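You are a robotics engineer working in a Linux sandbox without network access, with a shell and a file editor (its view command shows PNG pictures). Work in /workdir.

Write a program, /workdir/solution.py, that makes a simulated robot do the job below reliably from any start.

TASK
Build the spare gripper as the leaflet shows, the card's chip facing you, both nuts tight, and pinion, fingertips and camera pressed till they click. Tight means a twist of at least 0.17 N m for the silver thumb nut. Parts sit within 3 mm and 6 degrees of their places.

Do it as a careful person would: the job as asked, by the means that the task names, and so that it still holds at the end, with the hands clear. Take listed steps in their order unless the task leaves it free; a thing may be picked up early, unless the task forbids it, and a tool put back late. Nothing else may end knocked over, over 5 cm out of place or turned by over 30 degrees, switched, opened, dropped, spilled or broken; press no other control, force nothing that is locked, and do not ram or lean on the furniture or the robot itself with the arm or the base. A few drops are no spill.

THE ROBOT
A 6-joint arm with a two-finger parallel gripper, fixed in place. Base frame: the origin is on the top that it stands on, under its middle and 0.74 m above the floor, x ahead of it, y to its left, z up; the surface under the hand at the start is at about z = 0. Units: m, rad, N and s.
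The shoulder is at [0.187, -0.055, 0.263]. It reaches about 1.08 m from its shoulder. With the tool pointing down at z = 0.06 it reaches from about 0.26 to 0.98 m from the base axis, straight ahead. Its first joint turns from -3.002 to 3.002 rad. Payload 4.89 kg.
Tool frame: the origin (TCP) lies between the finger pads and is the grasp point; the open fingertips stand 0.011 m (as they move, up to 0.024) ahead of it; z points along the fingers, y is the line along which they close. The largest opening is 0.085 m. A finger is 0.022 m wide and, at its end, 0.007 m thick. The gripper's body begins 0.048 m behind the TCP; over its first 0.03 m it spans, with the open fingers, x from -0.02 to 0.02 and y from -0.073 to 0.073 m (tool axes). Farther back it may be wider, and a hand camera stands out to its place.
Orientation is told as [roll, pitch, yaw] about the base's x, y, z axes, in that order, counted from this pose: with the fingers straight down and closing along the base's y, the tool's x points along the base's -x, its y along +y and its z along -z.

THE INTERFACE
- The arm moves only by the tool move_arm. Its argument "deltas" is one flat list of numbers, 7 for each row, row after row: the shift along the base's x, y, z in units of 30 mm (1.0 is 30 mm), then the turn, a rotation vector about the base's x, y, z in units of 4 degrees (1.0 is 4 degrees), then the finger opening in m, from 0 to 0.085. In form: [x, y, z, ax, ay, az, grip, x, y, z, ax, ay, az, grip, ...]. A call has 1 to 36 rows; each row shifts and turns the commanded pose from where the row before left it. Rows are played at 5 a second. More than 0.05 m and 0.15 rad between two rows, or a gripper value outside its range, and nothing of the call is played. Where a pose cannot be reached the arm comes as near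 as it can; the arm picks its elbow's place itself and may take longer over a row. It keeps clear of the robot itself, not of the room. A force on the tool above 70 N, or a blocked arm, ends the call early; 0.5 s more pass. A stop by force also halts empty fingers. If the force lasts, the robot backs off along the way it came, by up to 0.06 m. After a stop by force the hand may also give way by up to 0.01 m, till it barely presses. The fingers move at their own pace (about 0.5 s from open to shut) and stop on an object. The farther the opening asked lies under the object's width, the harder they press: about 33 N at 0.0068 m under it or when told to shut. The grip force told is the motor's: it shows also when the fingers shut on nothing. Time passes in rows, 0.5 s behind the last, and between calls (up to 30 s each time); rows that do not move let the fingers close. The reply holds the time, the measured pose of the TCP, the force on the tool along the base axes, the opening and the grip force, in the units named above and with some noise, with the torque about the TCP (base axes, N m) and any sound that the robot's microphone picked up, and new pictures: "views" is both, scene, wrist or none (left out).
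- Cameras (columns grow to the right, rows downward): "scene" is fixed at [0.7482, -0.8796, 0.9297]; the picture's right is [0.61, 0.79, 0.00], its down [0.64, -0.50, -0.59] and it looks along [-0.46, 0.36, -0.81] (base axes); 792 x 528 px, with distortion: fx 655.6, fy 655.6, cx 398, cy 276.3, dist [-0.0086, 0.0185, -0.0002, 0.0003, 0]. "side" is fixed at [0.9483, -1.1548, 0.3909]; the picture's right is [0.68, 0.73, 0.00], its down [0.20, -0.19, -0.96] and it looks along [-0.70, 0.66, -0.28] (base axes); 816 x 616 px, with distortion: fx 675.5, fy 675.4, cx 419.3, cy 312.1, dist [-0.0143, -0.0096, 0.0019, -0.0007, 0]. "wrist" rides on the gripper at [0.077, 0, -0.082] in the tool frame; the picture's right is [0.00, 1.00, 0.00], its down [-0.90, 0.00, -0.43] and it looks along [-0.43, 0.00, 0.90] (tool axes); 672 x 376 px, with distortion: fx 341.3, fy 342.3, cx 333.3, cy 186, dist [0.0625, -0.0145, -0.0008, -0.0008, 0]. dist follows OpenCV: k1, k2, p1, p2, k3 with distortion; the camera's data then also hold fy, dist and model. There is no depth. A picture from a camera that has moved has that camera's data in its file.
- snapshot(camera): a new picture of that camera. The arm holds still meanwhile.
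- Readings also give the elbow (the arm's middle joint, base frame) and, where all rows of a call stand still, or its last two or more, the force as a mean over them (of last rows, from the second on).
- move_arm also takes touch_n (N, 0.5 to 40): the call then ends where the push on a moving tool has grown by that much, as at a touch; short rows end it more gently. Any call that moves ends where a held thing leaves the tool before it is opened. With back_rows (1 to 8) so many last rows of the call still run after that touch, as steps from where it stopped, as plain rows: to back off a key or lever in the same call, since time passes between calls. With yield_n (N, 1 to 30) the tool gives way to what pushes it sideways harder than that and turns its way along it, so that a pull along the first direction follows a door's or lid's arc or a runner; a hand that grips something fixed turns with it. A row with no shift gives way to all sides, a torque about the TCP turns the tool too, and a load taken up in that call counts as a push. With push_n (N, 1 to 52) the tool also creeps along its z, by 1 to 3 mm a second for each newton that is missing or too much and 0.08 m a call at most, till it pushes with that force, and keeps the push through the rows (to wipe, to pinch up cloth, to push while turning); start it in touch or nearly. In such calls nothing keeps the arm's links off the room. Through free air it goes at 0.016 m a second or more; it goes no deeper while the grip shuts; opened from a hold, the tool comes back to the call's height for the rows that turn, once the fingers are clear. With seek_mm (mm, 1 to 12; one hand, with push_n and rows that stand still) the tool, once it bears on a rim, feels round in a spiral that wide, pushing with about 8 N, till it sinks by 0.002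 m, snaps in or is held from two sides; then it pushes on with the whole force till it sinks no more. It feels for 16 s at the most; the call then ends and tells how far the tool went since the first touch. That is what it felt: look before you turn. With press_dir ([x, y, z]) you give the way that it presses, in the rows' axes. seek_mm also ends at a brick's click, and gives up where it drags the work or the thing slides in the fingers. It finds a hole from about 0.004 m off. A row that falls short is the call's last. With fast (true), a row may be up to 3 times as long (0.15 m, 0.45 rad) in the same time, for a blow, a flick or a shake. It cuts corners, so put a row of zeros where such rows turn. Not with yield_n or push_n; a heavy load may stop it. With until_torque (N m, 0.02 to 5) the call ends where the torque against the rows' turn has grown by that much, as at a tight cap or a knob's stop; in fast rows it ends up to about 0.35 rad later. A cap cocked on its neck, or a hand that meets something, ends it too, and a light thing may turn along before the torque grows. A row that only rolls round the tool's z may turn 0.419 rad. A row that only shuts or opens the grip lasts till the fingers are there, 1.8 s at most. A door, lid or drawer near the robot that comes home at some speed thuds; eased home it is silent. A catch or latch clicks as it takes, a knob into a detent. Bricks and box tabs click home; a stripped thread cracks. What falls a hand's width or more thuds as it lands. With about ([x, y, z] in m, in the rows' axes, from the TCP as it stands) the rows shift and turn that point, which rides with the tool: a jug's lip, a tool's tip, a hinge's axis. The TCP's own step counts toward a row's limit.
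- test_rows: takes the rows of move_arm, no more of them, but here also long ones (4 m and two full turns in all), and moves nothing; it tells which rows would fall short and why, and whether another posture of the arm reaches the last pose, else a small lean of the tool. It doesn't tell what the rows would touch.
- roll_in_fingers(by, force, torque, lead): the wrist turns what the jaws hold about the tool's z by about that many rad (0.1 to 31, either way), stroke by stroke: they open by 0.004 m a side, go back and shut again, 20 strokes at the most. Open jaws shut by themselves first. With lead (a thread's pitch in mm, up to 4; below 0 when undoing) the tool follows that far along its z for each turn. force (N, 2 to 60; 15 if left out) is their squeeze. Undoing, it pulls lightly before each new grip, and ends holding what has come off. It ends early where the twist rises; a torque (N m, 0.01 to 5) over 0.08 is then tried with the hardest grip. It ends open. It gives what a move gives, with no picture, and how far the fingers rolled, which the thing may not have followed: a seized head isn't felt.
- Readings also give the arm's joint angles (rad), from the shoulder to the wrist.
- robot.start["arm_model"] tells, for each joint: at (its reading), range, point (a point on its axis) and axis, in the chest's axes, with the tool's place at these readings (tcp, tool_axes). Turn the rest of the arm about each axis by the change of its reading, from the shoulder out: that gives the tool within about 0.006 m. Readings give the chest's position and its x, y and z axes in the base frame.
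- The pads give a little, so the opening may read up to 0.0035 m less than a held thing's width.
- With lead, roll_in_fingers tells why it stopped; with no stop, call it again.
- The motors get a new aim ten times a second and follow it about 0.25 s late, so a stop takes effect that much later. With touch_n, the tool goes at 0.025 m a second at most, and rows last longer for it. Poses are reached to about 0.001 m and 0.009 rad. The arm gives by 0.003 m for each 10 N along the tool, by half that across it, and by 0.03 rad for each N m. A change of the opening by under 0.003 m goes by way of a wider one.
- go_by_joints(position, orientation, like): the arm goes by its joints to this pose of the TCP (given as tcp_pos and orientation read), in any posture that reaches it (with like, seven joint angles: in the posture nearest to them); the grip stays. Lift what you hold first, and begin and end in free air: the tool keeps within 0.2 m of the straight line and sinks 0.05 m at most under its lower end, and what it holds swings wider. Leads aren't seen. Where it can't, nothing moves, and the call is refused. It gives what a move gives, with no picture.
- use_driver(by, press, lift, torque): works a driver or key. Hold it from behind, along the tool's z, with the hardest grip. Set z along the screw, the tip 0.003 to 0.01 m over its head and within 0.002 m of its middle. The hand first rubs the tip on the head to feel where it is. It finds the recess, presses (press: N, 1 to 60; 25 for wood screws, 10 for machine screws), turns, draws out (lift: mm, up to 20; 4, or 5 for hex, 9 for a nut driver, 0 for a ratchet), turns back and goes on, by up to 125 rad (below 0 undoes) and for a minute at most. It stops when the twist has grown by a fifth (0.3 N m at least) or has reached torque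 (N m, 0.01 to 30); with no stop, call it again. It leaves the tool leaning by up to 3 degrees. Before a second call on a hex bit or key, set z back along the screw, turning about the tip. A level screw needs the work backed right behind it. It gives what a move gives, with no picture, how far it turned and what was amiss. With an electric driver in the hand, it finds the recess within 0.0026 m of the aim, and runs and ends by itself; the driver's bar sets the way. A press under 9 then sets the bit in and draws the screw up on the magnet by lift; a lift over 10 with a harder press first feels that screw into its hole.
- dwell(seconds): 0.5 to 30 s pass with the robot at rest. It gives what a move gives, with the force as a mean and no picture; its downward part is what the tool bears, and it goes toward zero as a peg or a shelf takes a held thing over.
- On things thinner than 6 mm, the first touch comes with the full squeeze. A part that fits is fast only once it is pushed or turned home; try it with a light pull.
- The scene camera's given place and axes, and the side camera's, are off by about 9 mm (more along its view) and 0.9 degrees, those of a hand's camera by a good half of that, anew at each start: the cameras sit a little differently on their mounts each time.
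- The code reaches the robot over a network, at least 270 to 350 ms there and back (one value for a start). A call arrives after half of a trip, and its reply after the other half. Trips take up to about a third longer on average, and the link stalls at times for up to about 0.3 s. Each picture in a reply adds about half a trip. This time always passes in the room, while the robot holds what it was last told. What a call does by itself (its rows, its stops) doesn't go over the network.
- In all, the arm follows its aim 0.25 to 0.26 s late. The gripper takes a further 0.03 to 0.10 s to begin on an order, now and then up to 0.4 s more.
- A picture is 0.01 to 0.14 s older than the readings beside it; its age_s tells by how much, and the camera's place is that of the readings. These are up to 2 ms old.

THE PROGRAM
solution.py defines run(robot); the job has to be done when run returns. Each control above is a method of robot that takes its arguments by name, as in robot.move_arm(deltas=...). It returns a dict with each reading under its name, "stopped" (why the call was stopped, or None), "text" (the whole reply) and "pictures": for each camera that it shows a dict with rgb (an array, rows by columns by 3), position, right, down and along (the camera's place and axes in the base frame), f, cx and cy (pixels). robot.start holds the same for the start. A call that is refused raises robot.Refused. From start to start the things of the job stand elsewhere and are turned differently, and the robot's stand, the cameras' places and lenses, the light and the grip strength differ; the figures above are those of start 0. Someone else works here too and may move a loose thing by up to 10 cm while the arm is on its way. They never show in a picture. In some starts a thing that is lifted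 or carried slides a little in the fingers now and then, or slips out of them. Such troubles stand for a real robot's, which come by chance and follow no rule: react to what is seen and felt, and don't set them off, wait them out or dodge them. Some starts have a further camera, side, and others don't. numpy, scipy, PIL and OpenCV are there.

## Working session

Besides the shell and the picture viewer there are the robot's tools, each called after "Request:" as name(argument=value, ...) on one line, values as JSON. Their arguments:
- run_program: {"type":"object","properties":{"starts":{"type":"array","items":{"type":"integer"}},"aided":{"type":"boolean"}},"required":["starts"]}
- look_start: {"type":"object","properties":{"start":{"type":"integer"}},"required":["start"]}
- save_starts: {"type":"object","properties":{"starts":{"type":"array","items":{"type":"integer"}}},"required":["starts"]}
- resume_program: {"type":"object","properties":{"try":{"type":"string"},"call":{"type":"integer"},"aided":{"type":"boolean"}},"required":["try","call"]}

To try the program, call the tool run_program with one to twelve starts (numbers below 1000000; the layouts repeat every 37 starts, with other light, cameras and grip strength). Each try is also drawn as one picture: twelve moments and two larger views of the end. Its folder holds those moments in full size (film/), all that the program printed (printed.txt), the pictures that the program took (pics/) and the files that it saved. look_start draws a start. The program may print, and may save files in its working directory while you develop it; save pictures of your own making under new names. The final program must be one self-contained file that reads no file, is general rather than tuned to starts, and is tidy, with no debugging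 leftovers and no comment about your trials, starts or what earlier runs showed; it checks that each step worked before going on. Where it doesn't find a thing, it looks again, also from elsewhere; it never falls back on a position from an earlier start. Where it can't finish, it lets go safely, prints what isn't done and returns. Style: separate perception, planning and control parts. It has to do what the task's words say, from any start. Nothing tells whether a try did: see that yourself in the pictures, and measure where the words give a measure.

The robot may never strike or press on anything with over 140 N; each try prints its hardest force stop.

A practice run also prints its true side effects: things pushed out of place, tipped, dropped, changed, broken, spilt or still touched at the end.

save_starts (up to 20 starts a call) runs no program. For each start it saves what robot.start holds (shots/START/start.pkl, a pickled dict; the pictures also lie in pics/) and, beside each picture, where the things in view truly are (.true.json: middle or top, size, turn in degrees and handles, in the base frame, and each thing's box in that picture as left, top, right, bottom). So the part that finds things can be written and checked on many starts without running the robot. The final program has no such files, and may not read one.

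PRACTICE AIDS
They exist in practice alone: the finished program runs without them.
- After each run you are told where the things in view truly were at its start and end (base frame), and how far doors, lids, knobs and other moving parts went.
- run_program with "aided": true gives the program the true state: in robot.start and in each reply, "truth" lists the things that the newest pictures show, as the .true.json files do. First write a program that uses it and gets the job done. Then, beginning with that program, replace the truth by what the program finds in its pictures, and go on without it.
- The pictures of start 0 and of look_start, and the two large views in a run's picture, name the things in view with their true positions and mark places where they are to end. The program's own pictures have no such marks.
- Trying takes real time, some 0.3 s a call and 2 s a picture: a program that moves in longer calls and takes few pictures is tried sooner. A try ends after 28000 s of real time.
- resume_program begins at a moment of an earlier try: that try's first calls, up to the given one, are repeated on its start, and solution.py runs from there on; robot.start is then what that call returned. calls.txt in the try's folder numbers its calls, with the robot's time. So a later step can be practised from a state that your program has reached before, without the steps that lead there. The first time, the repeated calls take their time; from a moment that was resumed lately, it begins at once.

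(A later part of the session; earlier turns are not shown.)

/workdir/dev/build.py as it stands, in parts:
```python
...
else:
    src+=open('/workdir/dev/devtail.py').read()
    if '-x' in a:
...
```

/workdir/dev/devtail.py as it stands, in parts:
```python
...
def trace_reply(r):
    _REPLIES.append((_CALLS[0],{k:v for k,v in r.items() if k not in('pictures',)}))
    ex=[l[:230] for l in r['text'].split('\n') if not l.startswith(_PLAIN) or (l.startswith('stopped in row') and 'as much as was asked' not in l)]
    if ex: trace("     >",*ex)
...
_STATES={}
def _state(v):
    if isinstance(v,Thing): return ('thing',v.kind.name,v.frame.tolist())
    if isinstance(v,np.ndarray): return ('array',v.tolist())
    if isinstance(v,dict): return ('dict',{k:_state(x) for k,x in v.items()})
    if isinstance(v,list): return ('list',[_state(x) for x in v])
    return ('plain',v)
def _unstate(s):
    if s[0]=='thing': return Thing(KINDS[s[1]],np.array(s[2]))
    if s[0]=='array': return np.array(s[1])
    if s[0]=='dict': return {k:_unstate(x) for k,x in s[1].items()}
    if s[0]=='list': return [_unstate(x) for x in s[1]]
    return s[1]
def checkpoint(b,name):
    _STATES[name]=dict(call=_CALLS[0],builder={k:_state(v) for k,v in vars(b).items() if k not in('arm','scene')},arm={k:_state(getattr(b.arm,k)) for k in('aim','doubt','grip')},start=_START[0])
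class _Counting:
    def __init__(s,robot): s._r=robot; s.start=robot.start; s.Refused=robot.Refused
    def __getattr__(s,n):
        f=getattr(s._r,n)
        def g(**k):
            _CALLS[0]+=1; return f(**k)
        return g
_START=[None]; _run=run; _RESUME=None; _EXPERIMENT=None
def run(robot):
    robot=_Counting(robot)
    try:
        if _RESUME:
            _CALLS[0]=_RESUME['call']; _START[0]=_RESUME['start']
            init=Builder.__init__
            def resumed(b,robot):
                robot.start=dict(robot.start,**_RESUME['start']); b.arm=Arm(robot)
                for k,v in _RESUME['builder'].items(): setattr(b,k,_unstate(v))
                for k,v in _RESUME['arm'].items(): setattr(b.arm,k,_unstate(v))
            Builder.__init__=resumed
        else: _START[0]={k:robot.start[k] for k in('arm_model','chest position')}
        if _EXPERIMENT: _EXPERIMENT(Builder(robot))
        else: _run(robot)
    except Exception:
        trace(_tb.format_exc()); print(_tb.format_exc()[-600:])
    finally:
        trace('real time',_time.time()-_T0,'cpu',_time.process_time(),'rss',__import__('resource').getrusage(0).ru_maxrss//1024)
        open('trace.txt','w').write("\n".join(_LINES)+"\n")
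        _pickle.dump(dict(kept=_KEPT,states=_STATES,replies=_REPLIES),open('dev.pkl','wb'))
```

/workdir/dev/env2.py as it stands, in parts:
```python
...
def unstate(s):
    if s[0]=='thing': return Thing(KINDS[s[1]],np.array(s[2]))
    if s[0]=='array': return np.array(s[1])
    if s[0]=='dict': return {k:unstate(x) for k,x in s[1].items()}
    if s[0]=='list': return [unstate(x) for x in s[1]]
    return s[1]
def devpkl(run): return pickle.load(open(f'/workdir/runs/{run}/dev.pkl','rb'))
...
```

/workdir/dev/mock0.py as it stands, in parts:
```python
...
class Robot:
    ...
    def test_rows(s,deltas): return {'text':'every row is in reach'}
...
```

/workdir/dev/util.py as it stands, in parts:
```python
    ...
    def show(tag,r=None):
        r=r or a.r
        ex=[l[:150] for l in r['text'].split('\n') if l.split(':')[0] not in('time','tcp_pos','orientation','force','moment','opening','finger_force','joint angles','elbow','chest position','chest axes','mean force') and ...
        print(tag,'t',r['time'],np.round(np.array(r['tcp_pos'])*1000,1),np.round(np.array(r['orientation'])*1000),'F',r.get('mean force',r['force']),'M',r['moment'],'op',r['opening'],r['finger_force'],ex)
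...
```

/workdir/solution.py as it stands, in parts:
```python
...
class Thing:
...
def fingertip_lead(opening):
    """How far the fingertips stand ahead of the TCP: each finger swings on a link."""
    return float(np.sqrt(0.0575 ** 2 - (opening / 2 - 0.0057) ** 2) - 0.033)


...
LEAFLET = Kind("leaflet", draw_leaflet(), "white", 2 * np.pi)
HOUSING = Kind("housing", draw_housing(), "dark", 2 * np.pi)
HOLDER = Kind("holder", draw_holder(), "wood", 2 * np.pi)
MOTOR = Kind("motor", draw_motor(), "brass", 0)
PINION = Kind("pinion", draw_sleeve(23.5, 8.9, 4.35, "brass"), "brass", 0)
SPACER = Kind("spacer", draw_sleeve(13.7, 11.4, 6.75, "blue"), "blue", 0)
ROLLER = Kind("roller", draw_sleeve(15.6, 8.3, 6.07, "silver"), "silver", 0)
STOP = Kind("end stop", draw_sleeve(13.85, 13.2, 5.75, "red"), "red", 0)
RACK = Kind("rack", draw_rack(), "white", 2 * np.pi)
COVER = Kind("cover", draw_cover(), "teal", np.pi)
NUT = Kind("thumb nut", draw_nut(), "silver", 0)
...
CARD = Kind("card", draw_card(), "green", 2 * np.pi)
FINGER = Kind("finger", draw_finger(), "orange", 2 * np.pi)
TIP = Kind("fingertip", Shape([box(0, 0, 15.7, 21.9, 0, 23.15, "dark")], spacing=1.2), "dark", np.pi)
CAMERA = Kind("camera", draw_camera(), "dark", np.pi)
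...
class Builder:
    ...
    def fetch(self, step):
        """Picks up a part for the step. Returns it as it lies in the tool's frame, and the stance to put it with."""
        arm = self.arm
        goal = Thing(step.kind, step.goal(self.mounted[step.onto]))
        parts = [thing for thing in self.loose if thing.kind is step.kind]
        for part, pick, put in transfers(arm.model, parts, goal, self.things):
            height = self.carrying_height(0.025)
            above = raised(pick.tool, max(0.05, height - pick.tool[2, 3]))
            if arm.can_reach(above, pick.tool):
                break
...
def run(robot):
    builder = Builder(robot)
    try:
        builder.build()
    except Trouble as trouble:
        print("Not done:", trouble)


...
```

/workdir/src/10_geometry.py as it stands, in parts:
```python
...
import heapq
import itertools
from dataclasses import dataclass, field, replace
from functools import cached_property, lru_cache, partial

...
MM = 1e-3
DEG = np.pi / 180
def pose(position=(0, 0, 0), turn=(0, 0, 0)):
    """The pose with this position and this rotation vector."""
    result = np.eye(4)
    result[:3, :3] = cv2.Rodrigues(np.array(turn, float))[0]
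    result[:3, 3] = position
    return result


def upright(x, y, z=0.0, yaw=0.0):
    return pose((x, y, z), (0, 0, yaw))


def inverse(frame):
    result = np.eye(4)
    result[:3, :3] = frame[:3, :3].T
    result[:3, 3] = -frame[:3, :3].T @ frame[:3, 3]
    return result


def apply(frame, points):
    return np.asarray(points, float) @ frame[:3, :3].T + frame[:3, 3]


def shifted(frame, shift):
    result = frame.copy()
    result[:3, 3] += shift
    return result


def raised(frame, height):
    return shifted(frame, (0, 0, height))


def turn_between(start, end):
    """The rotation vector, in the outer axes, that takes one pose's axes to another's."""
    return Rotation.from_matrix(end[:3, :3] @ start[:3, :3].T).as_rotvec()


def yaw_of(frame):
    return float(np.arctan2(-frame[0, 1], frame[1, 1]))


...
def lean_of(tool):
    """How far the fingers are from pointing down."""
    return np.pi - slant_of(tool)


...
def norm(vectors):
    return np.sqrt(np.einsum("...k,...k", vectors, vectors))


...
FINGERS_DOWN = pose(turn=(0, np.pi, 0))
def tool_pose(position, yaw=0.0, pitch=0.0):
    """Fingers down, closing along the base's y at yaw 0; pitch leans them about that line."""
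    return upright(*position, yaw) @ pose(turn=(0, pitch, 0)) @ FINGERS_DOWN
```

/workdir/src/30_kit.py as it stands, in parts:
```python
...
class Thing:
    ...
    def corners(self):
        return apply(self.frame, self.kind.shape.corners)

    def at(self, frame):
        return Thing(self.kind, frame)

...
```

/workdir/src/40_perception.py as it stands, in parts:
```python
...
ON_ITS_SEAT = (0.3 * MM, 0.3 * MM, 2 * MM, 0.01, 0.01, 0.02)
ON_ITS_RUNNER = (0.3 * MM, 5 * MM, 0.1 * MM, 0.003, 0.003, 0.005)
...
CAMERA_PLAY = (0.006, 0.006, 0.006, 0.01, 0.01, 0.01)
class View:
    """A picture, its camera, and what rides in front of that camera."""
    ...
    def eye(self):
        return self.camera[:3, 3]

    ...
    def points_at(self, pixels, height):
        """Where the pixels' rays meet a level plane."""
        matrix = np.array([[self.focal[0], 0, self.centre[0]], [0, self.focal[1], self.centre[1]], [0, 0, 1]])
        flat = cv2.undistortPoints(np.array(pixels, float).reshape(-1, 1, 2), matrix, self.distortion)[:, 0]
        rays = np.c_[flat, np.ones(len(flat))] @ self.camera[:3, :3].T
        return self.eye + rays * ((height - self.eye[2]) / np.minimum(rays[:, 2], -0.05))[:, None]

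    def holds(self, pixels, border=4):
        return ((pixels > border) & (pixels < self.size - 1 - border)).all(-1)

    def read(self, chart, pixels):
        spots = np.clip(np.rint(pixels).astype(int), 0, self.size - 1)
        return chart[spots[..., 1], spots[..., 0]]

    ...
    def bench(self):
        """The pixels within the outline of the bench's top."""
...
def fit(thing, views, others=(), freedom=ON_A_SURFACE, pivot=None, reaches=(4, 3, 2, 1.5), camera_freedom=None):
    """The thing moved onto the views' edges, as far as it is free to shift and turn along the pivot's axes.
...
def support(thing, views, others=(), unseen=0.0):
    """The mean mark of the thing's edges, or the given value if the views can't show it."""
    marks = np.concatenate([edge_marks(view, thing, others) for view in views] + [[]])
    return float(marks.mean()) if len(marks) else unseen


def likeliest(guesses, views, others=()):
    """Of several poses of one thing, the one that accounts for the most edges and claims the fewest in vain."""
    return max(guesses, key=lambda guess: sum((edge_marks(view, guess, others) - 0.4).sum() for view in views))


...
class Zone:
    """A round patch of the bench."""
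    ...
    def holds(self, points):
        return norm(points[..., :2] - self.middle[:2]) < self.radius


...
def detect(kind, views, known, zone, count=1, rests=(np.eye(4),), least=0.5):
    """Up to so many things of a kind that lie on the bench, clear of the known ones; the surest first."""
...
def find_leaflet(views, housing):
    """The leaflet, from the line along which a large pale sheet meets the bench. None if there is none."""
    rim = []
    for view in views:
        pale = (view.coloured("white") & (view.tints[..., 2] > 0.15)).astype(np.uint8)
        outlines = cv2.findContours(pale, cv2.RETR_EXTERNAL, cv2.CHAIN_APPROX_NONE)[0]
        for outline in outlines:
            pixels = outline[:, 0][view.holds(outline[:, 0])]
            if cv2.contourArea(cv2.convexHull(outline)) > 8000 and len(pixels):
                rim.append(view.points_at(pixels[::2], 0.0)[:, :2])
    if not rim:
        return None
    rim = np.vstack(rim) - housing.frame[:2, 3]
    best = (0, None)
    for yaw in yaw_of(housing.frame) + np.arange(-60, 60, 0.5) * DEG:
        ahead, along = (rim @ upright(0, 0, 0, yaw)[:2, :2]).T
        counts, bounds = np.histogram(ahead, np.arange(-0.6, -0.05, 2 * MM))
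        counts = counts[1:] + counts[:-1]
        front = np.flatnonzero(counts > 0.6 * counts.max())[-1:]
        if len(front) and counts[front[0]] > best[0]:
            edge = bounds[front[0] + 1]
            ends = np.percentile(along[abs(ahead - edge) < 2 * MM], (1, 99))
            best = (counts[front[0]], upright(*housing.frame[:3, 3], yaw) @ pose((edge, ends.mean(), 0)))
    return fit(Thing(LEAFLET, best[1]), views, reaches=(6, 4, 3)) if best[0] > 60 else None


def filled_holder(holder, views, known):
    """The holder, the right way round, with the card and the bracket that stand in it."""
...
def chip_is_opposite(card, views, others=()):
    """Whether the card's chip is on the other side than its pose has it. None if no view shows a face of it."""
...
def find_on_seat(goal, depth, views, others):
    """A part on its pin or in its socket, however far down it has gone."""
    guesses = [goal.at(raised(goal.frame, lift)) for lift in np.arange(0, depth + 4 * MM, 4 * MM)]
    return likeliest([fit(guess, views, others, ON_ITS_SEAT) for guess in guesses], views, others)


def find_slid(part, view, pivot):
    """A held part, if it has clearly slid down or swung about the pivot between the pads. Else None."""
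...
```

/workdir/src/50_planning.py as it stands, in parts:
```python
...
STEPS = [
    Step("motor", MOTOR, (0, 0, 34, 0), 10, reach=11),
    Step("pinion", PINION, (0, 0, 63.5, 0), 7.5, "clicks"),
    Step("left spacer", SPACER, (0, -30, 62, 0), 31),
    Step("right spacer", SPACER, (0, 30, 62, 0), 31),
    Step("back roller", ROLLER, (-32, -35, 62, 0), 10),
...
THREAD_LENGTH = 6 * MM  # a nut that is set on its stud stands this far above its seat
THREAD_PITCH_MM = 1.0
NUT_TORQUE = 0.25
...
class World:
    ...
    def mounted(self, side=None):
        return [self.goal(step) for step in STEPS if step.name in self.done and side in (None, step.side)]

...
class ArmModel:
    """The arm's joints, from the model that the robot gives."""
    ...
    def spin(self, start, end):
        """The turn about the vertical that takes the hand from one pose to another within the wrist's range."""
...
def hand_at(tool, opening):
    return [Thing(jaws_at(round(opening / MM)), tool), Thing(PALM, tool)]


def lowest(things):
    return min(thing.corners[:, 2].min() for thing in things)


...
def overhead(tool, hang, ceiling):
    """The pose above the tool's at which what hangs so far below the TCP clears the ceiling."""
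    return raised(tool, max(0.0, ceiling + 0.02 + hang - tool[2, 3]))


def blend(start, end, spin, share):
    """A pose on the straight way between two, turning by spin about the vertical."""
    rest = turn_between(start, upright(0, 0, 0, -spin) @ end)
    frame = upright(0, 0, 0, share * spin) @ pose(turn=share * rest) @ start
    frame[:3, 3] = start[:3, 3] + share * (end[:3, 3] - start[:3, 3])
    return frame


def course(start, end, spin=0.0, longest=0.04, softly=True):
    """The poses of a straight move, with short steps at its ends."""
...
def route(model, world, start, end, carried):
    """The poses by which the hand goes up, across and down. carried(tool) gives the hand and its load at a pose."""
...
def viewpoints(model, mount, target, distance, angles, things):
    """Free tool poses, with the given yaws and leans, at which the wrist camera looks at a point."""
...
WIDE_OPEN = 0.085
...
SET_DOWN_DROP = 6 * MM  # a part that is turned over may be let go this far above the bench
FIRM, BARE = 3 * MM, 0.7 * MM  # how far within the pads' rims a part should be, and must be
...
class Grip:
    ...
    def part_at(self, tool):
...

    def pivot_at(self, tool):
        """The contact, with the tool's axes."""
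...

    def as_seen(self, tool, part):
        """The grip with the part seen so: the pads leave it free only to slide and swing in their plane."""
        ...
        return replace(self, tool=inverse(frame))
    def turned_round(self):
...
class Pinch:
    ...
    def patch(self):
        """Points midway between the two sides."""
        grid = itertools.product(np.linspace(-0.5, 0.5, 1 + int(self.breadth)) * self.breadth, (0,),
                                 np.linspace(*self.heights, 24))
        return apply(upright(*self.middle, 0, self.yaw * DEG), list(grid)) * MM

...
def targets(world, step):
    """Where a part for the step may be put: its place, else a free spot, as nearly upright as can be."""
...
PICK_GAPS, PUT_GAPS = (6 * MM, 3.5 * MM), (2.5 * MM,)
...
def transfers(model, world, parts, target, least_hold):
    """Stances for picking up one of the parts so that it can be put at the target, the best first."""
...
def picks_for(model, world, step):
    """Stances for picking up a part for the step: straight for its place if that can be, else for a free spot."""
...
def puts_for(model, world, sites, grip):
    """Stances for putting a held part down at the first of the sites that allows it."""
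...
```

```bash
cd /workdir && sed -i 's/np.linspace(-0.5, 0.5, 1 + int(self.breadth)) \* self.breadth/np.linspace(-0.5, 0.5, 1 + 2 * int(self.breadth \/ 2 + 0.5)) * self.breadth/' src/50_planning.py && python3 - <<'E'
p='/workdir/src/50_planning.py'; s=open(p).read()
s=s.replace('''        grid = itertools.product(np.linspace(-0.5, 0.5, 1 + 2 * int(self.breadth / 2 + 0.5)) * self.breadth, (0,),
                                 np.linspace(*self.heights, 24))
''','''        across = np.linspace(-0.5, 0.5, 1 + 2 * round(self.breadth / 2)) * self.breadth
        grid = itertools.product(across, (0,), np.linspace(*self.heights, 24))
''')
open(p,'w').write(s)
E
cat > src/60_arm.py <<'E'
# ======================================================================================
# Control: the arm
# ======================================================================================

GIVE = np.array([0.15, 0.15, 0.3]) * MM  # how far each newton bends the downward tool aside


class Trouble(Exception):
    """The job can't be finished."""


class Hindered(Exception):
    """A move didn't get through, or a grip didn't take; it may be tried anew."""


class Lost(Exception):
    """A part is no longer where it was known to be; it should be near this place."""

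    def __init__(self, place):
        self.place = np.array(place)


class Arm:
    """Moves the arm by rows, and keeps track of the pose that those rows have commanded."""

    def __init__(self, robot, world):
        self.robot, self.world = robot, world
        self.reply = robot.start
        self.model = ArmModel(robot.start)
        self.aim = self.tool
        self.doubt = 1.0
        self.asked_opening = WIDE_OPEN
        self.held = None  # the grip on the part in the hand
        self.clicked = False  # a catch was heard to take, and not to come loose since

    @property
    def tool(self):
        turn = Rotation.from_euler("xyz", self.reply["orientation"]).as_rotvec()
        return pose(self.reply["tcp_pos"], turn) @ FINGERS_DOWN

    @property
    def opening(self):
        return self.reply["opening"]

    @property
    def force(self):
        return np.array(self.reply.get("mean force", self.reply["force"]))

    @property
    def part(self):
        return self.held.part_at(self.tool)

    def carried(self, tool):
        """The hand, and what it holds, at a pose."""
        if self.held:
            return hand_at(tool, self.held.width) + [self.held.part_at(tool)]
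        return hand_at(tool, self.asked_opening)

    def _call(self, control, **arguments):
        try:
            self.reply = control(**arguments)
        except self.robot.Refused as refusal:
            raise Hindered(refusal) from None
        trace_reply(self.reply)  # DEV
        for line in self.reply["text"].splitlines():
            for sound in re.findall("snap|pop", line) if line.startswith("heard") else ():
                self.clicked = sound == "snap"

    def _deltas(self, poses):
        rows = [[*(end[:3, 3] - start[:3, 3]) / 0.03, *turn_between(start, end) / (4 * DEG), self.asked_opening]
                for start, end in zip([self.aim] + poses, poses)]
        return [float(number) for row in rows for number in row]

    def _track(self):
        """Brings the aim toward what the readings tell of it; they lie about half a millimetre apart."""
        load = self.force if norm(self.force) > 2.5 else np.zeros(3)
        error = self.tool[:3, 3] - GIVE * load - self.aim[:3, 3]
        gain = 1.0 if norm(error) > 3 * MM else self.doubt / (self.doubt + 1)
        self.doubt = min(1.0, self.doubt * (1 - gain) + 0.15) if gain < 1 else 1.0
        self.aim = shifted(self.aim, gain * error)
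        if norm(turn_between(self.aim, self.tool)) > 0.015:
            self.aim[:3, :3] = self.tool[:3, :3]

    def play(self, poses, still=0, picture=False, **options):
        """Runs through the poses, then stands for some rows. True if nothing stopped the arm."""
        poses = list(poses)
        poses += [poses[-1] if poses else self.aim] * (still + picture)
        while poses:
            batch, poses = poses[:36], poses[36:]
            views = "wrist" if picture and not poses else "none"
            self._call(self.robot.move_arm, deltas=self._deltas(batch), views=views, **options)
            self.aim = batch[-1]
            if self.reply["stopped"] or "push_n" in options:
                self.doubt = 1e3
                break
        self._track()
        if self.held and self.opening < 0.3 * self.held.width:
            place, self.held = self.part.middle, None
            raise Lost(place)
        return not self.reply["stopped"]

    def move(self, target, **options):
        longest = 5 * MM if "touch_n" in options else 0.04
        return self.play(course(self.aim, target, self.model.spin(self.aim, target), longest), **options)

    def above(self, tool):
        """The pose over this one at which the hand and its load clear everything on the bench."""
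        return overhead(tool, tool[2, 3] - lowest(self.carried(tool)), self.world.ceiling)

    def rise(self, **options):
        if not self.move(self.above(self.aim), **options):
            raise Hindered(self.reply["stopped"])

    def can_travel(self, *targets):
        """Asks the robot whether it could go to the first pose and on through the others."""
        stops = [self.aim] + route(self.model, self.world, self.aim, targets[0], self.carried) + list(targets[1:])
        poses = [blend(start, end, self.model.spin(start, end), share)
                 for start, end in zip(stops, stops[1:]) for share in (1 / 3, 2 / 3, 1)]
        try:
            return "fall short" not in self.robot.test_rows(deltas=self._deltas(poses))["text"]
        except self.robot.Refused:
            return False

    def travel(self, target, opening=None, **options):
        """Up, across and down to the target; empty fingers take the given opening once they are clear."""
        if opening is not None and self.above(self.aim)[2, 3] > self.aim[2, 3] + 0.01:
            self.rise()
        self.asked_opening = self.asked_opening if opening is None else opening
        stops = [self.aim] + route(self.model, self.world, self.aim, target, self.carried)
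        poses = [step for start, end in zip(stops, stops[1:]) if abs(end - start).max() > 1e-4
                 for step in course(start, end, self.model.spin(start, end), softly=abs(end - target).max() < 0.01)]
        if not self.play(poses, still=0 if poses else 1, **options):
            raise Hindered(self.reply["stopped"])

    def settle(self, target, point=(0, 0, 0), within=0.35 * MM):
        """Small moves till a point that rides with the tool is where the target would have it."""
        for _ in range(4):
            error = apply(target, point) - apply(self.tool, point)
            if norm(error[:2]) < within and abs(error[2]) < 0.7 * MM:
                break
            if not self.play([shifted(self.aim, 0.75 * error)], touch_n=6):
                break

    def set_opening(self, opening, **options):
        self.asked_opening = float(np.clip(opening, 0.0, WIDE_OPEN))
        self.play([], still=3, **options)

    def let_go(self, gap):
        self.held = None
        self.set_opening(self.opening + 2 * gap)

    def lower(self, way, force):
        """Goes slowly down till it touches. True if it did."""
        return not self.play([raised(self.aim, -drop) for drop in np.arange(2 * MM, way + MM, 2 * MM)], touch_n=force)

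    def push(self, force, rows=5, **options):
        """Pushes downward. Returns how far the tool sank."""
        before = self.tool[2, 3]
        self.play([], still=rows, push_n=force, press_dir=[0.0, 0.0, -1.0], **options)
        return before - self.tool[2, 3]

    def ease(self):
        """Takes the load off the tool without moving what it holds."""
        self.play([], still=3)
        for _ in range(4):
            if norm(self.force) < 1.8:
                break
            self.play([shifted(self.aim, 0.9 * GIVE * self.force)], still=3)

    def screw(self, angle, torque, pitch_mm):
        """Turns what lies between the fingers down its thread. True if the twist rose to the torque."""
        self._call(self.robot.roll_in_fingers, by=angle, force=15, torque=torque, lead=pitch_mm)
        self.asked_opening = min(WIDE_OPEN, self.opening)
        self.doubt = 1e3
        self._track()
        return "rose to the torque" in (self.reply["stopped"] or "")

    def picture(self):
        """The wrist camera's picture of this moment."""
        if "wrist" not in (self.reply.get("pictures") or {}):
            self.play([], picture=True)
        return self.reply["pictures"]["wrist"]


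E
cat > src/65_lookout.py <<'E'
# ======================================================================================
# Control: taking the wrist camera to where it can see
# ======================================================================================

LOOSE = {COVER: 1, HOLDER: 1, FINGER: 2, MOTOR: 1, PINION: 1, SPACER: 2, STOP: 2, CAMERA: 1, TIP: 2, RACK: 2,
         NUT: 2, ROLLER: 2}
WORK_RADIUS = 0.5  # the kit lies this near to the housing
PLUMB = 25.5 * DEG  # with the tool leaning so, the wrist camera looks straight down
DOWNWARD = [(yaw * DEG, lean) for lean in (PLUMB, PLUMB / 2, 0) for yaw in (0, -180, -90)]
ASLANT = [(yaw * DEG, lean) for lean in (0, PLUMB / 2) for yaw in (-90, -180, 0)]
# Points in the housing's frame from over which the whole work area is seen, and others between them.
STATIONS = [(-0.08, -0.28), (0.13, -0.33), (0.13, -0.11), (0.13, 0.11), (0.13, 0.33), (-0.04, 0.2)]
FURTHER_STATIONS = [(-0.08, 0.12), (0.03, 0.3), (0.12, 0.2), (0.16, 0), (0.1, -0.22), (0.03, -0.4), (-0.08, -0.15)]


class Lookout:
    """Takes pictures from fitting places, and tells the world what they show."""

    def __init__(self, arm, world, start):
        self.arm, self.world = arm, world
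        scene = View(start["pictures"]["scene"])
        self.bench_middle = scene.points_at(scene.centre, 0.0)[0]
        self.mount = inverse(arm.tool) @ View(start["pictures"]["wrist"]).told
        self.correction = np.eye(4)

    @property
    def work_area(self):
        return Zone(self.world.housing.middle, WORK_RADIUS)

    def look(self):
        picture = self.arm.picture()
        return View(picture, hand_at(self.arm.tool, self.arm.opening)[:1], self.correction)

    def look_at(self, target, distance, angles):
        """A list of one view of a point, with the first of the yaws and leans that the arm can take; or of none."""
        for tool in viewpoints(self.arm.model, self.mount, np.array(target), distance, angles, self.world.things):
            if self.arm.can_travel(tool):
                self.arm.travel(tool, WIDE_OPEN, picture=True)
                return [self.look()]
        return []

    def look_round(self, target, distance=0.19, leans=(-15 * DEG, 0, 15 * DEG)):
        """Views of a point from three sides, the side that is nearest for the wrist first."""
        sides = np.array([30, -80, -190]) * DEG + np.arctan2(target[1], target[0]) + 67 * DEG
        backward = self.arm.model.spin(self.arm.aim, tool_pose(self.arm.aim[:3, 3], sides[1])) > 0
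        return [view for side in (sides[::-1] if backward else sides) for view in self.look_at(
            target, distance, [(side + off * DEG, lean) for lean in leans for off in (0, -25, 25)])]

    def look_over(self, stations, angles):
        return [view for x, y in stations
                for view in self.look_at(apply(self.world.housing.frame, (x, y, 0)), 0.34, angles)]

    def calibrate(self, housing, views, reaches):
        """Fits the housing, and with it how the wrist camera really sits on its mount."""
        housing = fit(housing, views, self.world.loose, camera_freedom=CAMERA_PLAY, reaches=reaches)
        self.correction = inverse(views[0].told) @ views[0].camera
        return housing

    def find_housing(self):
        """Finds the housing, and returns views from all round it."""
        for shift in ((0, 0), (0, 0.25), (0, -0.25), (0.2, 0), (-0.15, 0), (0.1, 0.1), (0.1, -0.1)):
            views = self.look_at(self.bench_middle + (*shift, 0), 0.48, DOWNWARD)
            found = detect(HOUSING, views, [], Zone(self.bench_middle, 1.0), least=0.3)
            if not found:
                continue
            housing = self.calibrate(found[0], views, (6, 4, 3, 2))
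            for yaw in (0, -60, -120, -180, -240):
                views += self.look_at(apply(housing.frame, (0, 0, 0.055)), 0.215, [(yaw * DEG, 0)])
                housing = self.calibrate(housing, views, (25, 6, 3, 2))
            ways = [fit(housing.at(housing.frame @ upright(0, 0, 0, yaw)), views, reaches=(2,)) for yaw in (0, np.pi)]
            housing = self.calibrate(likeliest(ways, views), views, (3, 2, 1.5))
            trace("housing", housing.frame[:3, 3] / MM, yaw_of(housing.frame) / MM, [support(housing, [v]) for v in views])  # DEV
            if len(views) > 3 and support(housing, views) > 0.5:
                self.world.housing = housing
                return views
            self.correction = np.eye(4)
        raise Trouble("the housing was not found")

    def survey(self):
        """Finds the housing, the leaflet and the loose parts."""
        world = self.world
        near = self.find_housing()
        views = self.look_at(apply(world.housing.frame, (-0.17, -0.03, 0)), 0.5, DOWNWARD)
        world.scenery = find_leaflet(views, world.housing)
        views += self.look_over(STATIONS, DOWNWARD)
        world.housing = self.calibrate(world.housing, near + views, (6, 4, 3, 2, 1.5, 1.5))
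        world.scenery = find_leaflet(views, world.housing) or world.scenery
        if not self.find_parts(views):
            trace("SECOND ROUND", [t.kind.name[:4] for t in world.loose])  # DEV
            views += self.look_over(FURTHER_STATIONS, ASLANT)
            self.find_parts(views)
        trace("survey", world.housing.frame[:2, 3] / MM, yaw_of(world.housing.frame) / MM, len(world.loose), [f"{t.kind.name[:4]}{support(t, views, world.things):.2f}" for t in world.loose + world.scenery])  # DEV
        for view in near: keep("housing", view, [world.housing])  # DEV
        for view in views: keep("survey", view, world.things)  # DEV

    def find_parts(self, views):
        """Adds the parts that are still missing from the world. True if none is missing now."""
        world, complete = self.world, True
        for kind, count in LOOSE.items():
            missing = count - sum(thing.kind is kind for thing in world.loose)
            found = detect(kind, views, world.things, self.work_area, missing) if missing else []
            complete &= len(found) == missing
            world.loose += filled_holder(found[0], views, world.things) if found and kind is HOLDER else found
        return complete

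    def search(self, kind, place):
        """Looks for a part that is not among the known ones, near a place first, and adds it to the world."""
        spot = np.array([place[0], place[1], 0.005])
        rounds = [(lambda: self.look_at(spot, 0.3, DOWNWARD), Zone(spot, 0.2)),
                  (lambda: self.look_round(spot, 0.24), Zone(spot, 0.2)),
                  (lambda: self.look_over(STATIONS, DOWNWARD), self.work_area),
                  (lambda: self.look_over(FURTHER_STATIONS, ASLANT), self.work_area)]
        for look, zone in rounds:
            views = look()
            for view in views: keep("search", view, [Thing(kind, pose(spot))], self.world.things)  # DEV
            for guess in detect(kind, views, self.world.things, zone, 2, kind.rests, least=0.4):
                part = self.examine(guess)
                if part:
                    self.world.loose.append(part)
                    return
        raise Trouble(f"the {kind.name} was not found")

    def examine(self, guess):
        """How a part really lies, from close views all round it. None if they don't bear it out."""
        known = self.world.things
        views = self.look_round(guess.middle)
        found = detect(guess.kind, views, known, Zone(guess.middle, 0.03), 1, guess.kind.rests, least=0.45)
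        trace("  examine", guess.kind.name, guess.middle / MM, guess.frame[2, :3], [(t.middle / MM, t.frame[2, :3], support(t, views, known)) for t in found])  # DEV
        for view in views: keep("examine", view, found or [guess], known)  # DEV
        return found[0] if found else None


E
cat > src/70_job.py <<'E'
# ======================================================================================
# Control: the job
# ======================================================================================

MOVES_PER_STEP = 24
SEATED = 1.5 * MM  # a part that is felt to stand no higher than this is home
SLIDE_ALLOWED = 1.3 * MM


class Builder:
    """Takes the steps in their order; each is checked, and tried anew where it failed."""

    def __init__(self, robot):
        self.world = World()
        self.arm = Arm(robot, self.world)
        self.lookout = Lookout(self.arm, self.world, robot.start)
        self.misses = 0  # how often the part in the hand has failed to go in
        self.missing = None  # where to look first for the step's part, if it has gone astray

    def build(self):
        if not self.world.housing:  # DEV
            pass  # DEV
        self.lookout.survey()
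        for step in STEPS:
            self.mount(step)
        self.inspect()

    def mount(self, step):
        if step.name in self.world.done: return  # DEV
        checkpoint(self, step.name)  # DEV
        for _ in range(MOVES_PER_STEP):
            try:
                if self.arm.held:
                    self.deliver(step)
                elif self.missing is not None:
                    self.find_again(step)
                else:
                    self.fetch(step)
            except Lost as lost:
                trace("LOST", lost.place / MM)  # DEV
                self.missing = lost.place
            except Hindered as hindered:
                trace("HINDERED", hindered, self.arm.tool[:3, 3] / MM)  # DEV
                self.arm.move(raised(self.arm.aim, 0.01))
            if step.name in self.world.done:
                return
        raise Trouble(f"the {step.name} would not go into its place")

    # ---- picking up

    def find_again(self, step):
        """Finds a part that has gone astray; it may have fallen into its own place."""
        if norm((self.missing - self.world.goal(step).middle)[:2]) < 0.02:
            self.accept(step, [])
        else:
            self.lookout.search(step.kind, self.missing)
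            self.missing = None

    def fetch(self, step):
        """Picks up a part for the step."""
        arm = self.arm
        if not any(thing.kind is step.kind for thing in self.world.loose):
            self.lookout.search(step.kind, apply(self.world.housing.frame, (0.1, 0, 0)))
        for pick in itertools.islice(picks_for(arm.model, self.world, step), 60):
            if arm.can_travel(arm.above(pick.tool), pick.tool):
                break
        else:
            raise Trouble(f"the {step.kind.name} can't be gripped where it lies")
        trace(step.name, "pick", pick.part.middle / MM, "w", pick.grip.width / MM, "yaw", yaw_of(pick.tool) / DEG, "lean", lean_of(pick.tool) / DEG, pick.grip.merit, pick.merit)  # DEV
        try:
            self.grasp(pick)
        except Lost:
            self.world.loose.remove(pick.site.part)
            raise
        self.world.loose.remove(pick.site.part)
        self.misses = 0
        arm.rise(picture=True)

    def sight(self, part, sure):
        """The part as the present picture shows it. It counts as lost if it should be seen and is not."""
        view, things = self.lookout.look(), self.world.things
        seen = fit(part, [view], things)
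        mark = support(seen, [view], things, unseen=None)
        trace("  sight", (seen.middle - part.middle) / MM, mark)  # DEV
        keep("sight", view, [seen], things)  # DEV
        if mark is not None and mark < sure:
            raise Lost(part.middle)
        return seen if mark is not None and mark > 0.35 else part

    def grasp(self, pick):
        """Comes down round a part, looking at it on the way, and closes on it."""
        arm, grip = self.arm, pick.grip
        arm.travel(arm.above(pick.tool), pick.opening, picture=True)
        part = self.sight(pick.part, 0.3)
        hover = part.corners[:, 2].max() + 0.012 - lowest(hand_at(pick.tool, pick.opening))
        for height in (hover, 0.0):
            tool = raised(part.frame @ grip.tool, height)
            if not arm.move(tool, touch_n=6) and arm.tool[2, 3] > tool[2, 3] + 1.5 * MM:
                arm.rise()
                raise Lost(part.middle)
            if height == 0:
                arm.settle(tool, within=0.7 * MM)
            part = self.sight(part, 0.15)
        arm.set_opening(0.0)
        trace("  closed", arm.opening / MM, arm.force)  # DEV
        if abs(arm.opening - grip.width) > 3.5 * MM:
            arm.set_opening(pick.opening)
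            raise Lost(part.middle)
        arm.held = grip.as_seen(arm.tool, part)

    def grip_has_changed(self):
        """Checks in the present picture how the part lies in the hand, and takes note of any change."""
        arm, view = self.arm, self.lookout.look()
        before = arm.held
        slid = find_slid(arm.part, view, arm.held.pivot_at(arm.tool))
        keep("hold", view, [arm.part])  # DEV
        if slid:
            arm.held = arm.held.as_seen(arm.tool, slid)
            trace("  SLID", (inverse(arm.held.tool) @ before.tool)[:3, 3] / MM, turn_between(before.tool, arm.held.tool) / DEG, support(slid, [view]))  # DEV
        if arm.held.kind is CARD and chip_is_opposite(arm.part, [view]):
            arm.held = arm.held.turned_round()
            trace("  card turned round")  # DEV
        return arm.held is not before

    # ---- putting down

    def deliver(self, step):
        """Takes the held part to its place; where this grip doesn't allow that, to a free spot for a new grip."""
        arm = self.arm
        self.grip_has_changed()
        sites = list(targets(self.world, step))
        if self.misses >= 3 and step.kind.stands:
            sites = sites[1:]
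        for put in itertools.islice(puts_for(arm.model, self.world, sites, arm.held), 30):
            if arm.can_travel(arm.above(put.tool), put.tool):
                break
        else:
            raise Trouble(f"the {step.kind.name} can't be put down as it is held")
        trace("  put", "goal" if put.site.step else "BENCH", put.part.frame[2, :3], "yaw", yaw_of(put.tool) / DEG, "lean", lean_of(put.tool) / DEG, put.merit)  # DEV
        arm.travel(arm.above(put.tool), picture=True)
        if self.grip_has_changed():
            return
        if put.site.step:
            self.insert(step, put)
        else:
            self.set_down(put)
            raise Lost(put.part.middle)

    def set_down(self, put):
        arm = self.arm
        if arm.move(raised(put.tool, 4 * MM), touch_n=4):
            arm.lower(SET_DOWN_DROP + 8 * MM, 2)
        arm.ease()
        arm.let_go(3 * MM)
        arm.move(raised(arm.aim, 0.04), touch_n=6)

    def insert(self, step, put):
        """Lines the held part up over its place, presses it home and lets go. It stays held if it won't go in."""
        arm, world = self.arm, self.world
        foot = inverse(arm.held.tool)[:3, 3]
        slide = self.measure_slide(step.side, [self.lookout.look()]) if step.side else np.zeros(3)
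        goal = world.goal(step)
        aside = apply(upright(0, 0, 0, 2.4 * self.misses), (min(self.misses, 1) * 1.5 * MM, 0, 0))
        mouth = shifted(put.tool, slide + aside + (0, 0, (step.depth + 3) * MM))
        arm.move(mouth, touch_n=5)
        arm.settle(mouth, foot)
        if self.grip_has_changed():
            arm.rise(picture=True)
            return
        arm.clicked = False
        if not self.press_home(step, goal):
            self.misses += 1
            arm.ease()
            arm.rise(picture=True)
            return
        arm.ease()
        if step.side:
            self.slide_home(step)
        arm.let_go(PUT_GAPS[0])
        self.missing = goal.middle
        if step.fixing == "screws":
            self.tighten(step)
        arm.move(raised(arm.aim, 0.06), picture=True)
        self.accept(step, [self.lookout.look()])

    def press_home(self, step, goal):
        """Lowers the held part and feels for its place. True if it has gone in."""
        arm = self.arm
        seat = goal.frame[2, 3] + (THREAD_LENGTH if step.fixing == "screws" else 0.0)

        def gap():
            return lowest([arm.part]) - seat if step.kind.reversible else arm.part.frame[2, 3] - seat

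        arm.lower(gap() + 3 * MM, 4)
        trace("  touch", gap() / MM, arm.force, arm.clicked)  # DEV
        for _ in range(4):
            if arm.push(8) < MM or gap() < 0.5 * MM:
                break
        trace("  push", gap() / MM, arm.force, arm.clicked)  # DEV
        if gap() > SEATED:
            arm.push(10, seek_mm=3)
            trace("  seek", gap() / MM, arm.force, arm.clicked, arm.reply["stopped"])  # DEV
        if step.fixing == "clicks" and not arm.clicked and gap() < 4 * MM:
            arm.push(14)
            trace("  harder", gap() / MM, arm.force, arm.clicked)  # DEV
        if gap() < SEATED or arm.clicked:
            return True
        view = self.lookout.look()
        seen = find_on_seat(goal, step.depth * MM, [view], self.world.things)
        trace("  by sight", (seen.frame[2, 3] - seat) / MM, support(seen, [view], self.world.things))  # DEV
        keep("pressed", view, [seen], self.world.things)  # DEV
        return seen.frame[2, 3] - seat < 2.5 * MM and support(seen, [view], self.world.things) > 0.45

    def upright_hand(self, step, height, opening):
        """The upright tool pose on the axis of the step's part, with the fingertips this high over its foot."""
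        foot = self.world.goal(step).frame[:3, 3]
        return tool_pose(foot + (0, 0, height + fingertip_lead(opening)), yaw_of(self.arm.aim))

    def tighten(self, step):
        """Screws down a nut that has been set on its stud, till it is tight."""
        arm, width = self.arm, np.ptp(NUT.shape.corners[:, 0])
        tool = self.upright_hand(step, THREAD_LENGTH + 8 * MM, width)
        if lean_of(arm.aim) > 3 * DEG:
            arm.travel(raised(tool, 0.02), width + 10 * MM)
        arm.move(tool, touch_n=6)
        arm.settle(tool)
        for _ in range(6):
            tight = arm.screw(25, NUT_TORQUE, THREAD_PITCH_MM)
            trace("  screw", (arm.tool - tool)[:3, 3] / MM, arm.force, arm.reply["stopped"])  # DEV
            if tight:
                return
            if tool[2, 3] - arm.tool[2, 3] > THREAD_LENGTH + 4 * MM:
                break
        raise Trouble(f"the {step.name} does not get tight")

    def press_on(self, step):
        """Presses a part with the shut fingers till it clicks."""
        arm = self.arm
        arm.travel(self.upright_hand(step, step.kind.shape.high[2] + 0.015, 0.0), 0.0)
        arm.lower(0.02, 4)
        for force in (15, 25, 35):
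            if not arm.clicked:
                arm.push(force)
                trace("  PRESS", force, arm.tool[2, 3] / MM, arm.clicked)  # DEV
        arm.rise()

    # ---- checking

    def accept(self, step, views):
        """Counts the step as done if its part is seen in its place; else finds where the part is."""
        world = self.world
        goal, things = world.goal(step), world.things

        def judge():
            part = find_on_seat(goal, step.depth * MM, views, things)
            return part, support(part, views, things), part.frame[2, 3] - goal.frame[2, 3]

        part, mark, height = judge()
        trace("  placed", (part.frame - goal.frame)[:3, 3] / MM, mark, self.arm.clicked)  # DEV
        for view in views: keep("placed", view, [part], things)  # DEV
        if mark < 0.45 or height > 2 * MM:
            views = self.lookout.look_round(goal.middle, leans=(0, 15 * DEG))
            part, mark, height = judge()
            trace("  AGAIN", (part.frame - goal.frame)[:3, 3] / MM, mark)  # DEV
            for view in views: keep("again", view, [part], things)  # DEV
        if mark < 0.35:
            self.lookout.search(step.kind, goal.middle)
        elif step.fixing == "clicks" and not self.arm.clicked and height < 5 * MM:
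            self.press_on(step)
            if not self.arm.clicked:
                raise Trouble(f"the {step.name} does not click")
            return
        elif step.kind is CARD and chip_is_opposite(part, views, things):
            world.loose.append(part.at(part.frame @ upright(0, 0, 0, np.pi)))
        elif height > 2.5 * MM:
            world.loose.append(part)
        else:
            world.done.append(step.name)
        self.missing = None

    def measure_slide(self, side, views):
        """Notes how far a rack has slid, from what the views show of it and its parts. Returns the change."""
        world, shifts = self.world, []
        things, along = world.things, world.housing.frame[:3, 1]
        for part in world.mounted(side)[:2]:
            pivot = shifted(world.housing.frame, part.middle - world.housing.frame[:3, 3])
            seen = fit(part, views, things, ON_ITS_RUNNER, pivot, reaches=(8, 4, 2, 1.5))
            if support(seen, views, things) > 0.45:
                shifts.append((seen.middle - part.middle) @ along)
        change = np.mean(shifts) if shifts else 0.0
        world.slides[side] += change
        trace("  slide", side, np.array(shifts) / MM, world.slides[side] / MM)  # DEV
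        return change * along

    def slide_home(self, step):
        """Moves the held part, and the rack that it slides with, along the runner to its place."""
        arm, world = self.arm, self.world
        world.slides[step.side] = 0.0
        along = world.housing.frame[:3, 1]
        for _ in range(5):
            way = (world.goal(step).middle - arm.part.middle) @ along
            if abs(way) < 0.4 * MM:
                break
            arm.play([shifted(arm.aim, 0.75 * np.clip(way, -2 * MM, 2 * MM) * along)], touch_n=6)
        trace("  slid home", way / MM, arm.force)  # DEV

    def inspect(self):
        """Looks the gripper over, and sets right a rack that has slid."""
        world = self.world
        checkpoint(self, "inspect")  # DEV
        for attempt in range(3):
            views = self.lookout.look_round(apply(world.housing.frame, (0, 0, 0.1)), 0.24, (-10 * DEG, 0))
            for side in world.slides:
                self.measure_slide(side, views)
            astray = [step for step in STEPS if step.kind is TIP and abs(world.slides[step.side]) > SLIDE_ALLOWED]
            for view in views: keep("inspect", view, world.things)  # DEV
            if not astray or attempt == 2:
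                break
            for step in astray:
                self.nudge(step)
        trace("inspect", [f"{t.kind.name[:4]}{support(fit(t, views, world.things, ON_ITS_SEAT), views, world.things, -1):.2f}" for t in world.mounted()])  # DEV

    def nudge(self, step):
        """Takes hold of a mounted part and slides it, with its rack, to its place."""
        arm, world = self.arm, self.world
        site = next(targets(world, step))
        for pick in itertools.islice(transfers(arm.model, world, [site.part], site, FIRM), 1):
            self.grasp(pick)
            self.slide_home(step)
            arm.let_go(PUT_GAPS[0])
            arm.rise()

    def leave(self):
        """Puts down what is still in the hand, and takes the hand away from the work."""
        arm, world = self.arm, self.world
        if arm.held:
            step = next(step for step in STEPS if step.name not in world.done)
            put = next(puts_for(arm.model, world, list(targets(world, step))[1:], arm.held), None)
            if put:
                arm.travel(arm.above(put.tool))
                self.set_down(put)
        if world.housing:
            arm.travel(tool_pose(apply(world.housing.frame, (0.12, 0, 0.28)), yaw_of(arm.aim)))


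def run(robot):
    builder = Builder(robot)
    for part_of_job in (builder.build, builder.leave):
        try:
            part_of_job()
        except (Trouble, Hindered, Lost) as trouble:
            print("Stopped:", trouble)
    undone = [step.name for step in STEPS if step.name not in builder.world.done]
    print("Not done: " + ", ".join(undone) if undone else "The gripper is built.")
E
python3 - <<'E'
p='/workdir/src/10_geometry.py'; s=open(p).read()
s=s.replace("import itertools\n","import itertools\nimport re\n"); open(p,'w').write(s)
p='/workdir/src/40_perception.py'; s=open(p).read()
s=s.replace('''"""The leaflet, from the line along which a large pale sheet meets the bench. None if there is none."""''','''"""A list of the leaflet, found by the line along which a large pale sheet meets the bench; or of none."""''')
s=s.replace('''    if not rim:
        return None''','''    if not rim:
        return []''')
s=s.replace("return fit(Thing(LEAFLET, best[1]), views, reaches=(6, 4, 3)) if best[0] > 60 else None","return [fit(Thing(LEAFLET, best[1]), views, reaches=(6, 4, 3))] if best[0] > 60 else []")
open(p,'w').write(s)
p='/workdir/src/70_job.py'; s=open(p).read()
s=s.replace('''        if not self.world.housing:  # DEV
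            pass  # DEV
''','')
open(p,'w').write(s)
p='/workdir/dev/devtail.py'; s=open(p).read()
a=s.index('def checkpoint'); b=s.index('class _Counting')
s=s[:a]+'''def checkpoint(b,name):
    _STATES[name]=dict(call=_CALLS[0],world={k:_state(v) for k,v in vars(b.world).items()},lookout={k:_state(getattr(b.lookout,k)) for k in('bench_middle','mount','correction')},arm={k:_state(getattr(b.arm,k)) for k in('aim','doubt','asked_opening')},start=_START[0])
'''+s[b:]
a=s.index('            init=Builder.__init__'); b=s.index('        else: _START[0]')
s=s[:a]+'''            def resumed(b,robot):
                robot.start=dict(robot.start,**_RESUME['start'])
                b.world=World(**{k:_unstate(v) for k,v in _RESUME['world'].items()}); b.arm=Arm(robot,b.world)
                b.lookout=Lookout.__new__(Lookout); b.lookout.arm=b.arm; b.lookout.world=b.world; b.misses=0; b.missing=None
                for part in('lookout','arm'):
                    for k,v in _RESUME[part].items(): setattr(getattr(b,part),k,_unstate(v))
            Builder.__init__=resumed; Lookout.survey=lambda self:None
'''+s[b:]
s=s.replace("    return ('plain',v)","    return ('plain',float(v) if isinstance(v,np.floating) else v)")
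open(p,'w').write(s)
p='/workdir/dev/env2.py'; s=open(p).read()
s+='''
def world_at(run,name):
    s=devpkl(run)['states'][name]; return World(**{k:unstate(v) for k,v in s['world'].items()}),ArmModel(s['start'])
def trace(*a): pass
def keep(*a): pass
'''
open(p,'w').write(s)
E
python3 dev/build.py dev && python3 -m pyflakes solution.py 2>&1 | head; wc -l solution.py
```

```text
python3.13: No module named pyflakes
2081 solution.py
```

```bash
cd /workdir && wc -l src/*.py dev/devtail.py && grep -h "^def \|^class " src/*.py | awk '{print $2}' | cut -d'(' -f1 | sort | uniq -d; cat > dev/undefined.py <<'E'
"""Names used but never defined, and top-level names never used."""
import ast,sys,builtins
t=ast.parse(open(sys.argv[1] if len(sys.argv)>1 else '/workdir/solution.py').read())
defs=set(dir(builtins)); uses=set(); attrs=set(); funcs=set()
for n in ast.walk(t):
    if isinstance(n,(ast.FunctionDef,ast.ClassDef)): defs.add(n.name); funcs.add(n.name)
    elif isinstance(n,ast.Name): (uses if isinstance(n.ctx,ast.Load) else defs).add(n.id)
    elif isinstance(n,ast.arg): defs.add(n.arg)
    elif isinstance(n,ast.alias): defs.add((n.asname or n.name).split('.')[0]); funcs.add(n.asname or n.name)
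    elif isinstance(n,ast.ExceptHandler) and n.name: defs.add(n.name)
    elif isinstance(n,ast.Attribute): attrs.add(n.attr)
top={x.id for n in t.body if isinstance(n,ast.Assign) for tt in n.targets for x in ast.walk(tt) if isinstance(x,ast.Name)}
print('undefined',sorted(uses-defs)); print('unused',sorted((funcs|top)-uses-attrs-{'run','__init__'}))
E
python3 dev/undefined.py
```

```text
   97 src/10_geometry.py
  146 src/20_shape.py
  179 src/30_kit.py
  444 src/40_perception.py
  477 src/50_planning.py
  184 src/60_arm.py
  132 src/65_lookout.py
  352 src/70_job.py
   70 dev/devtail.py
 2081 total
undefined []
unused ['ANYHOW', '_SHOW', '__getattr__', '_b64']
```

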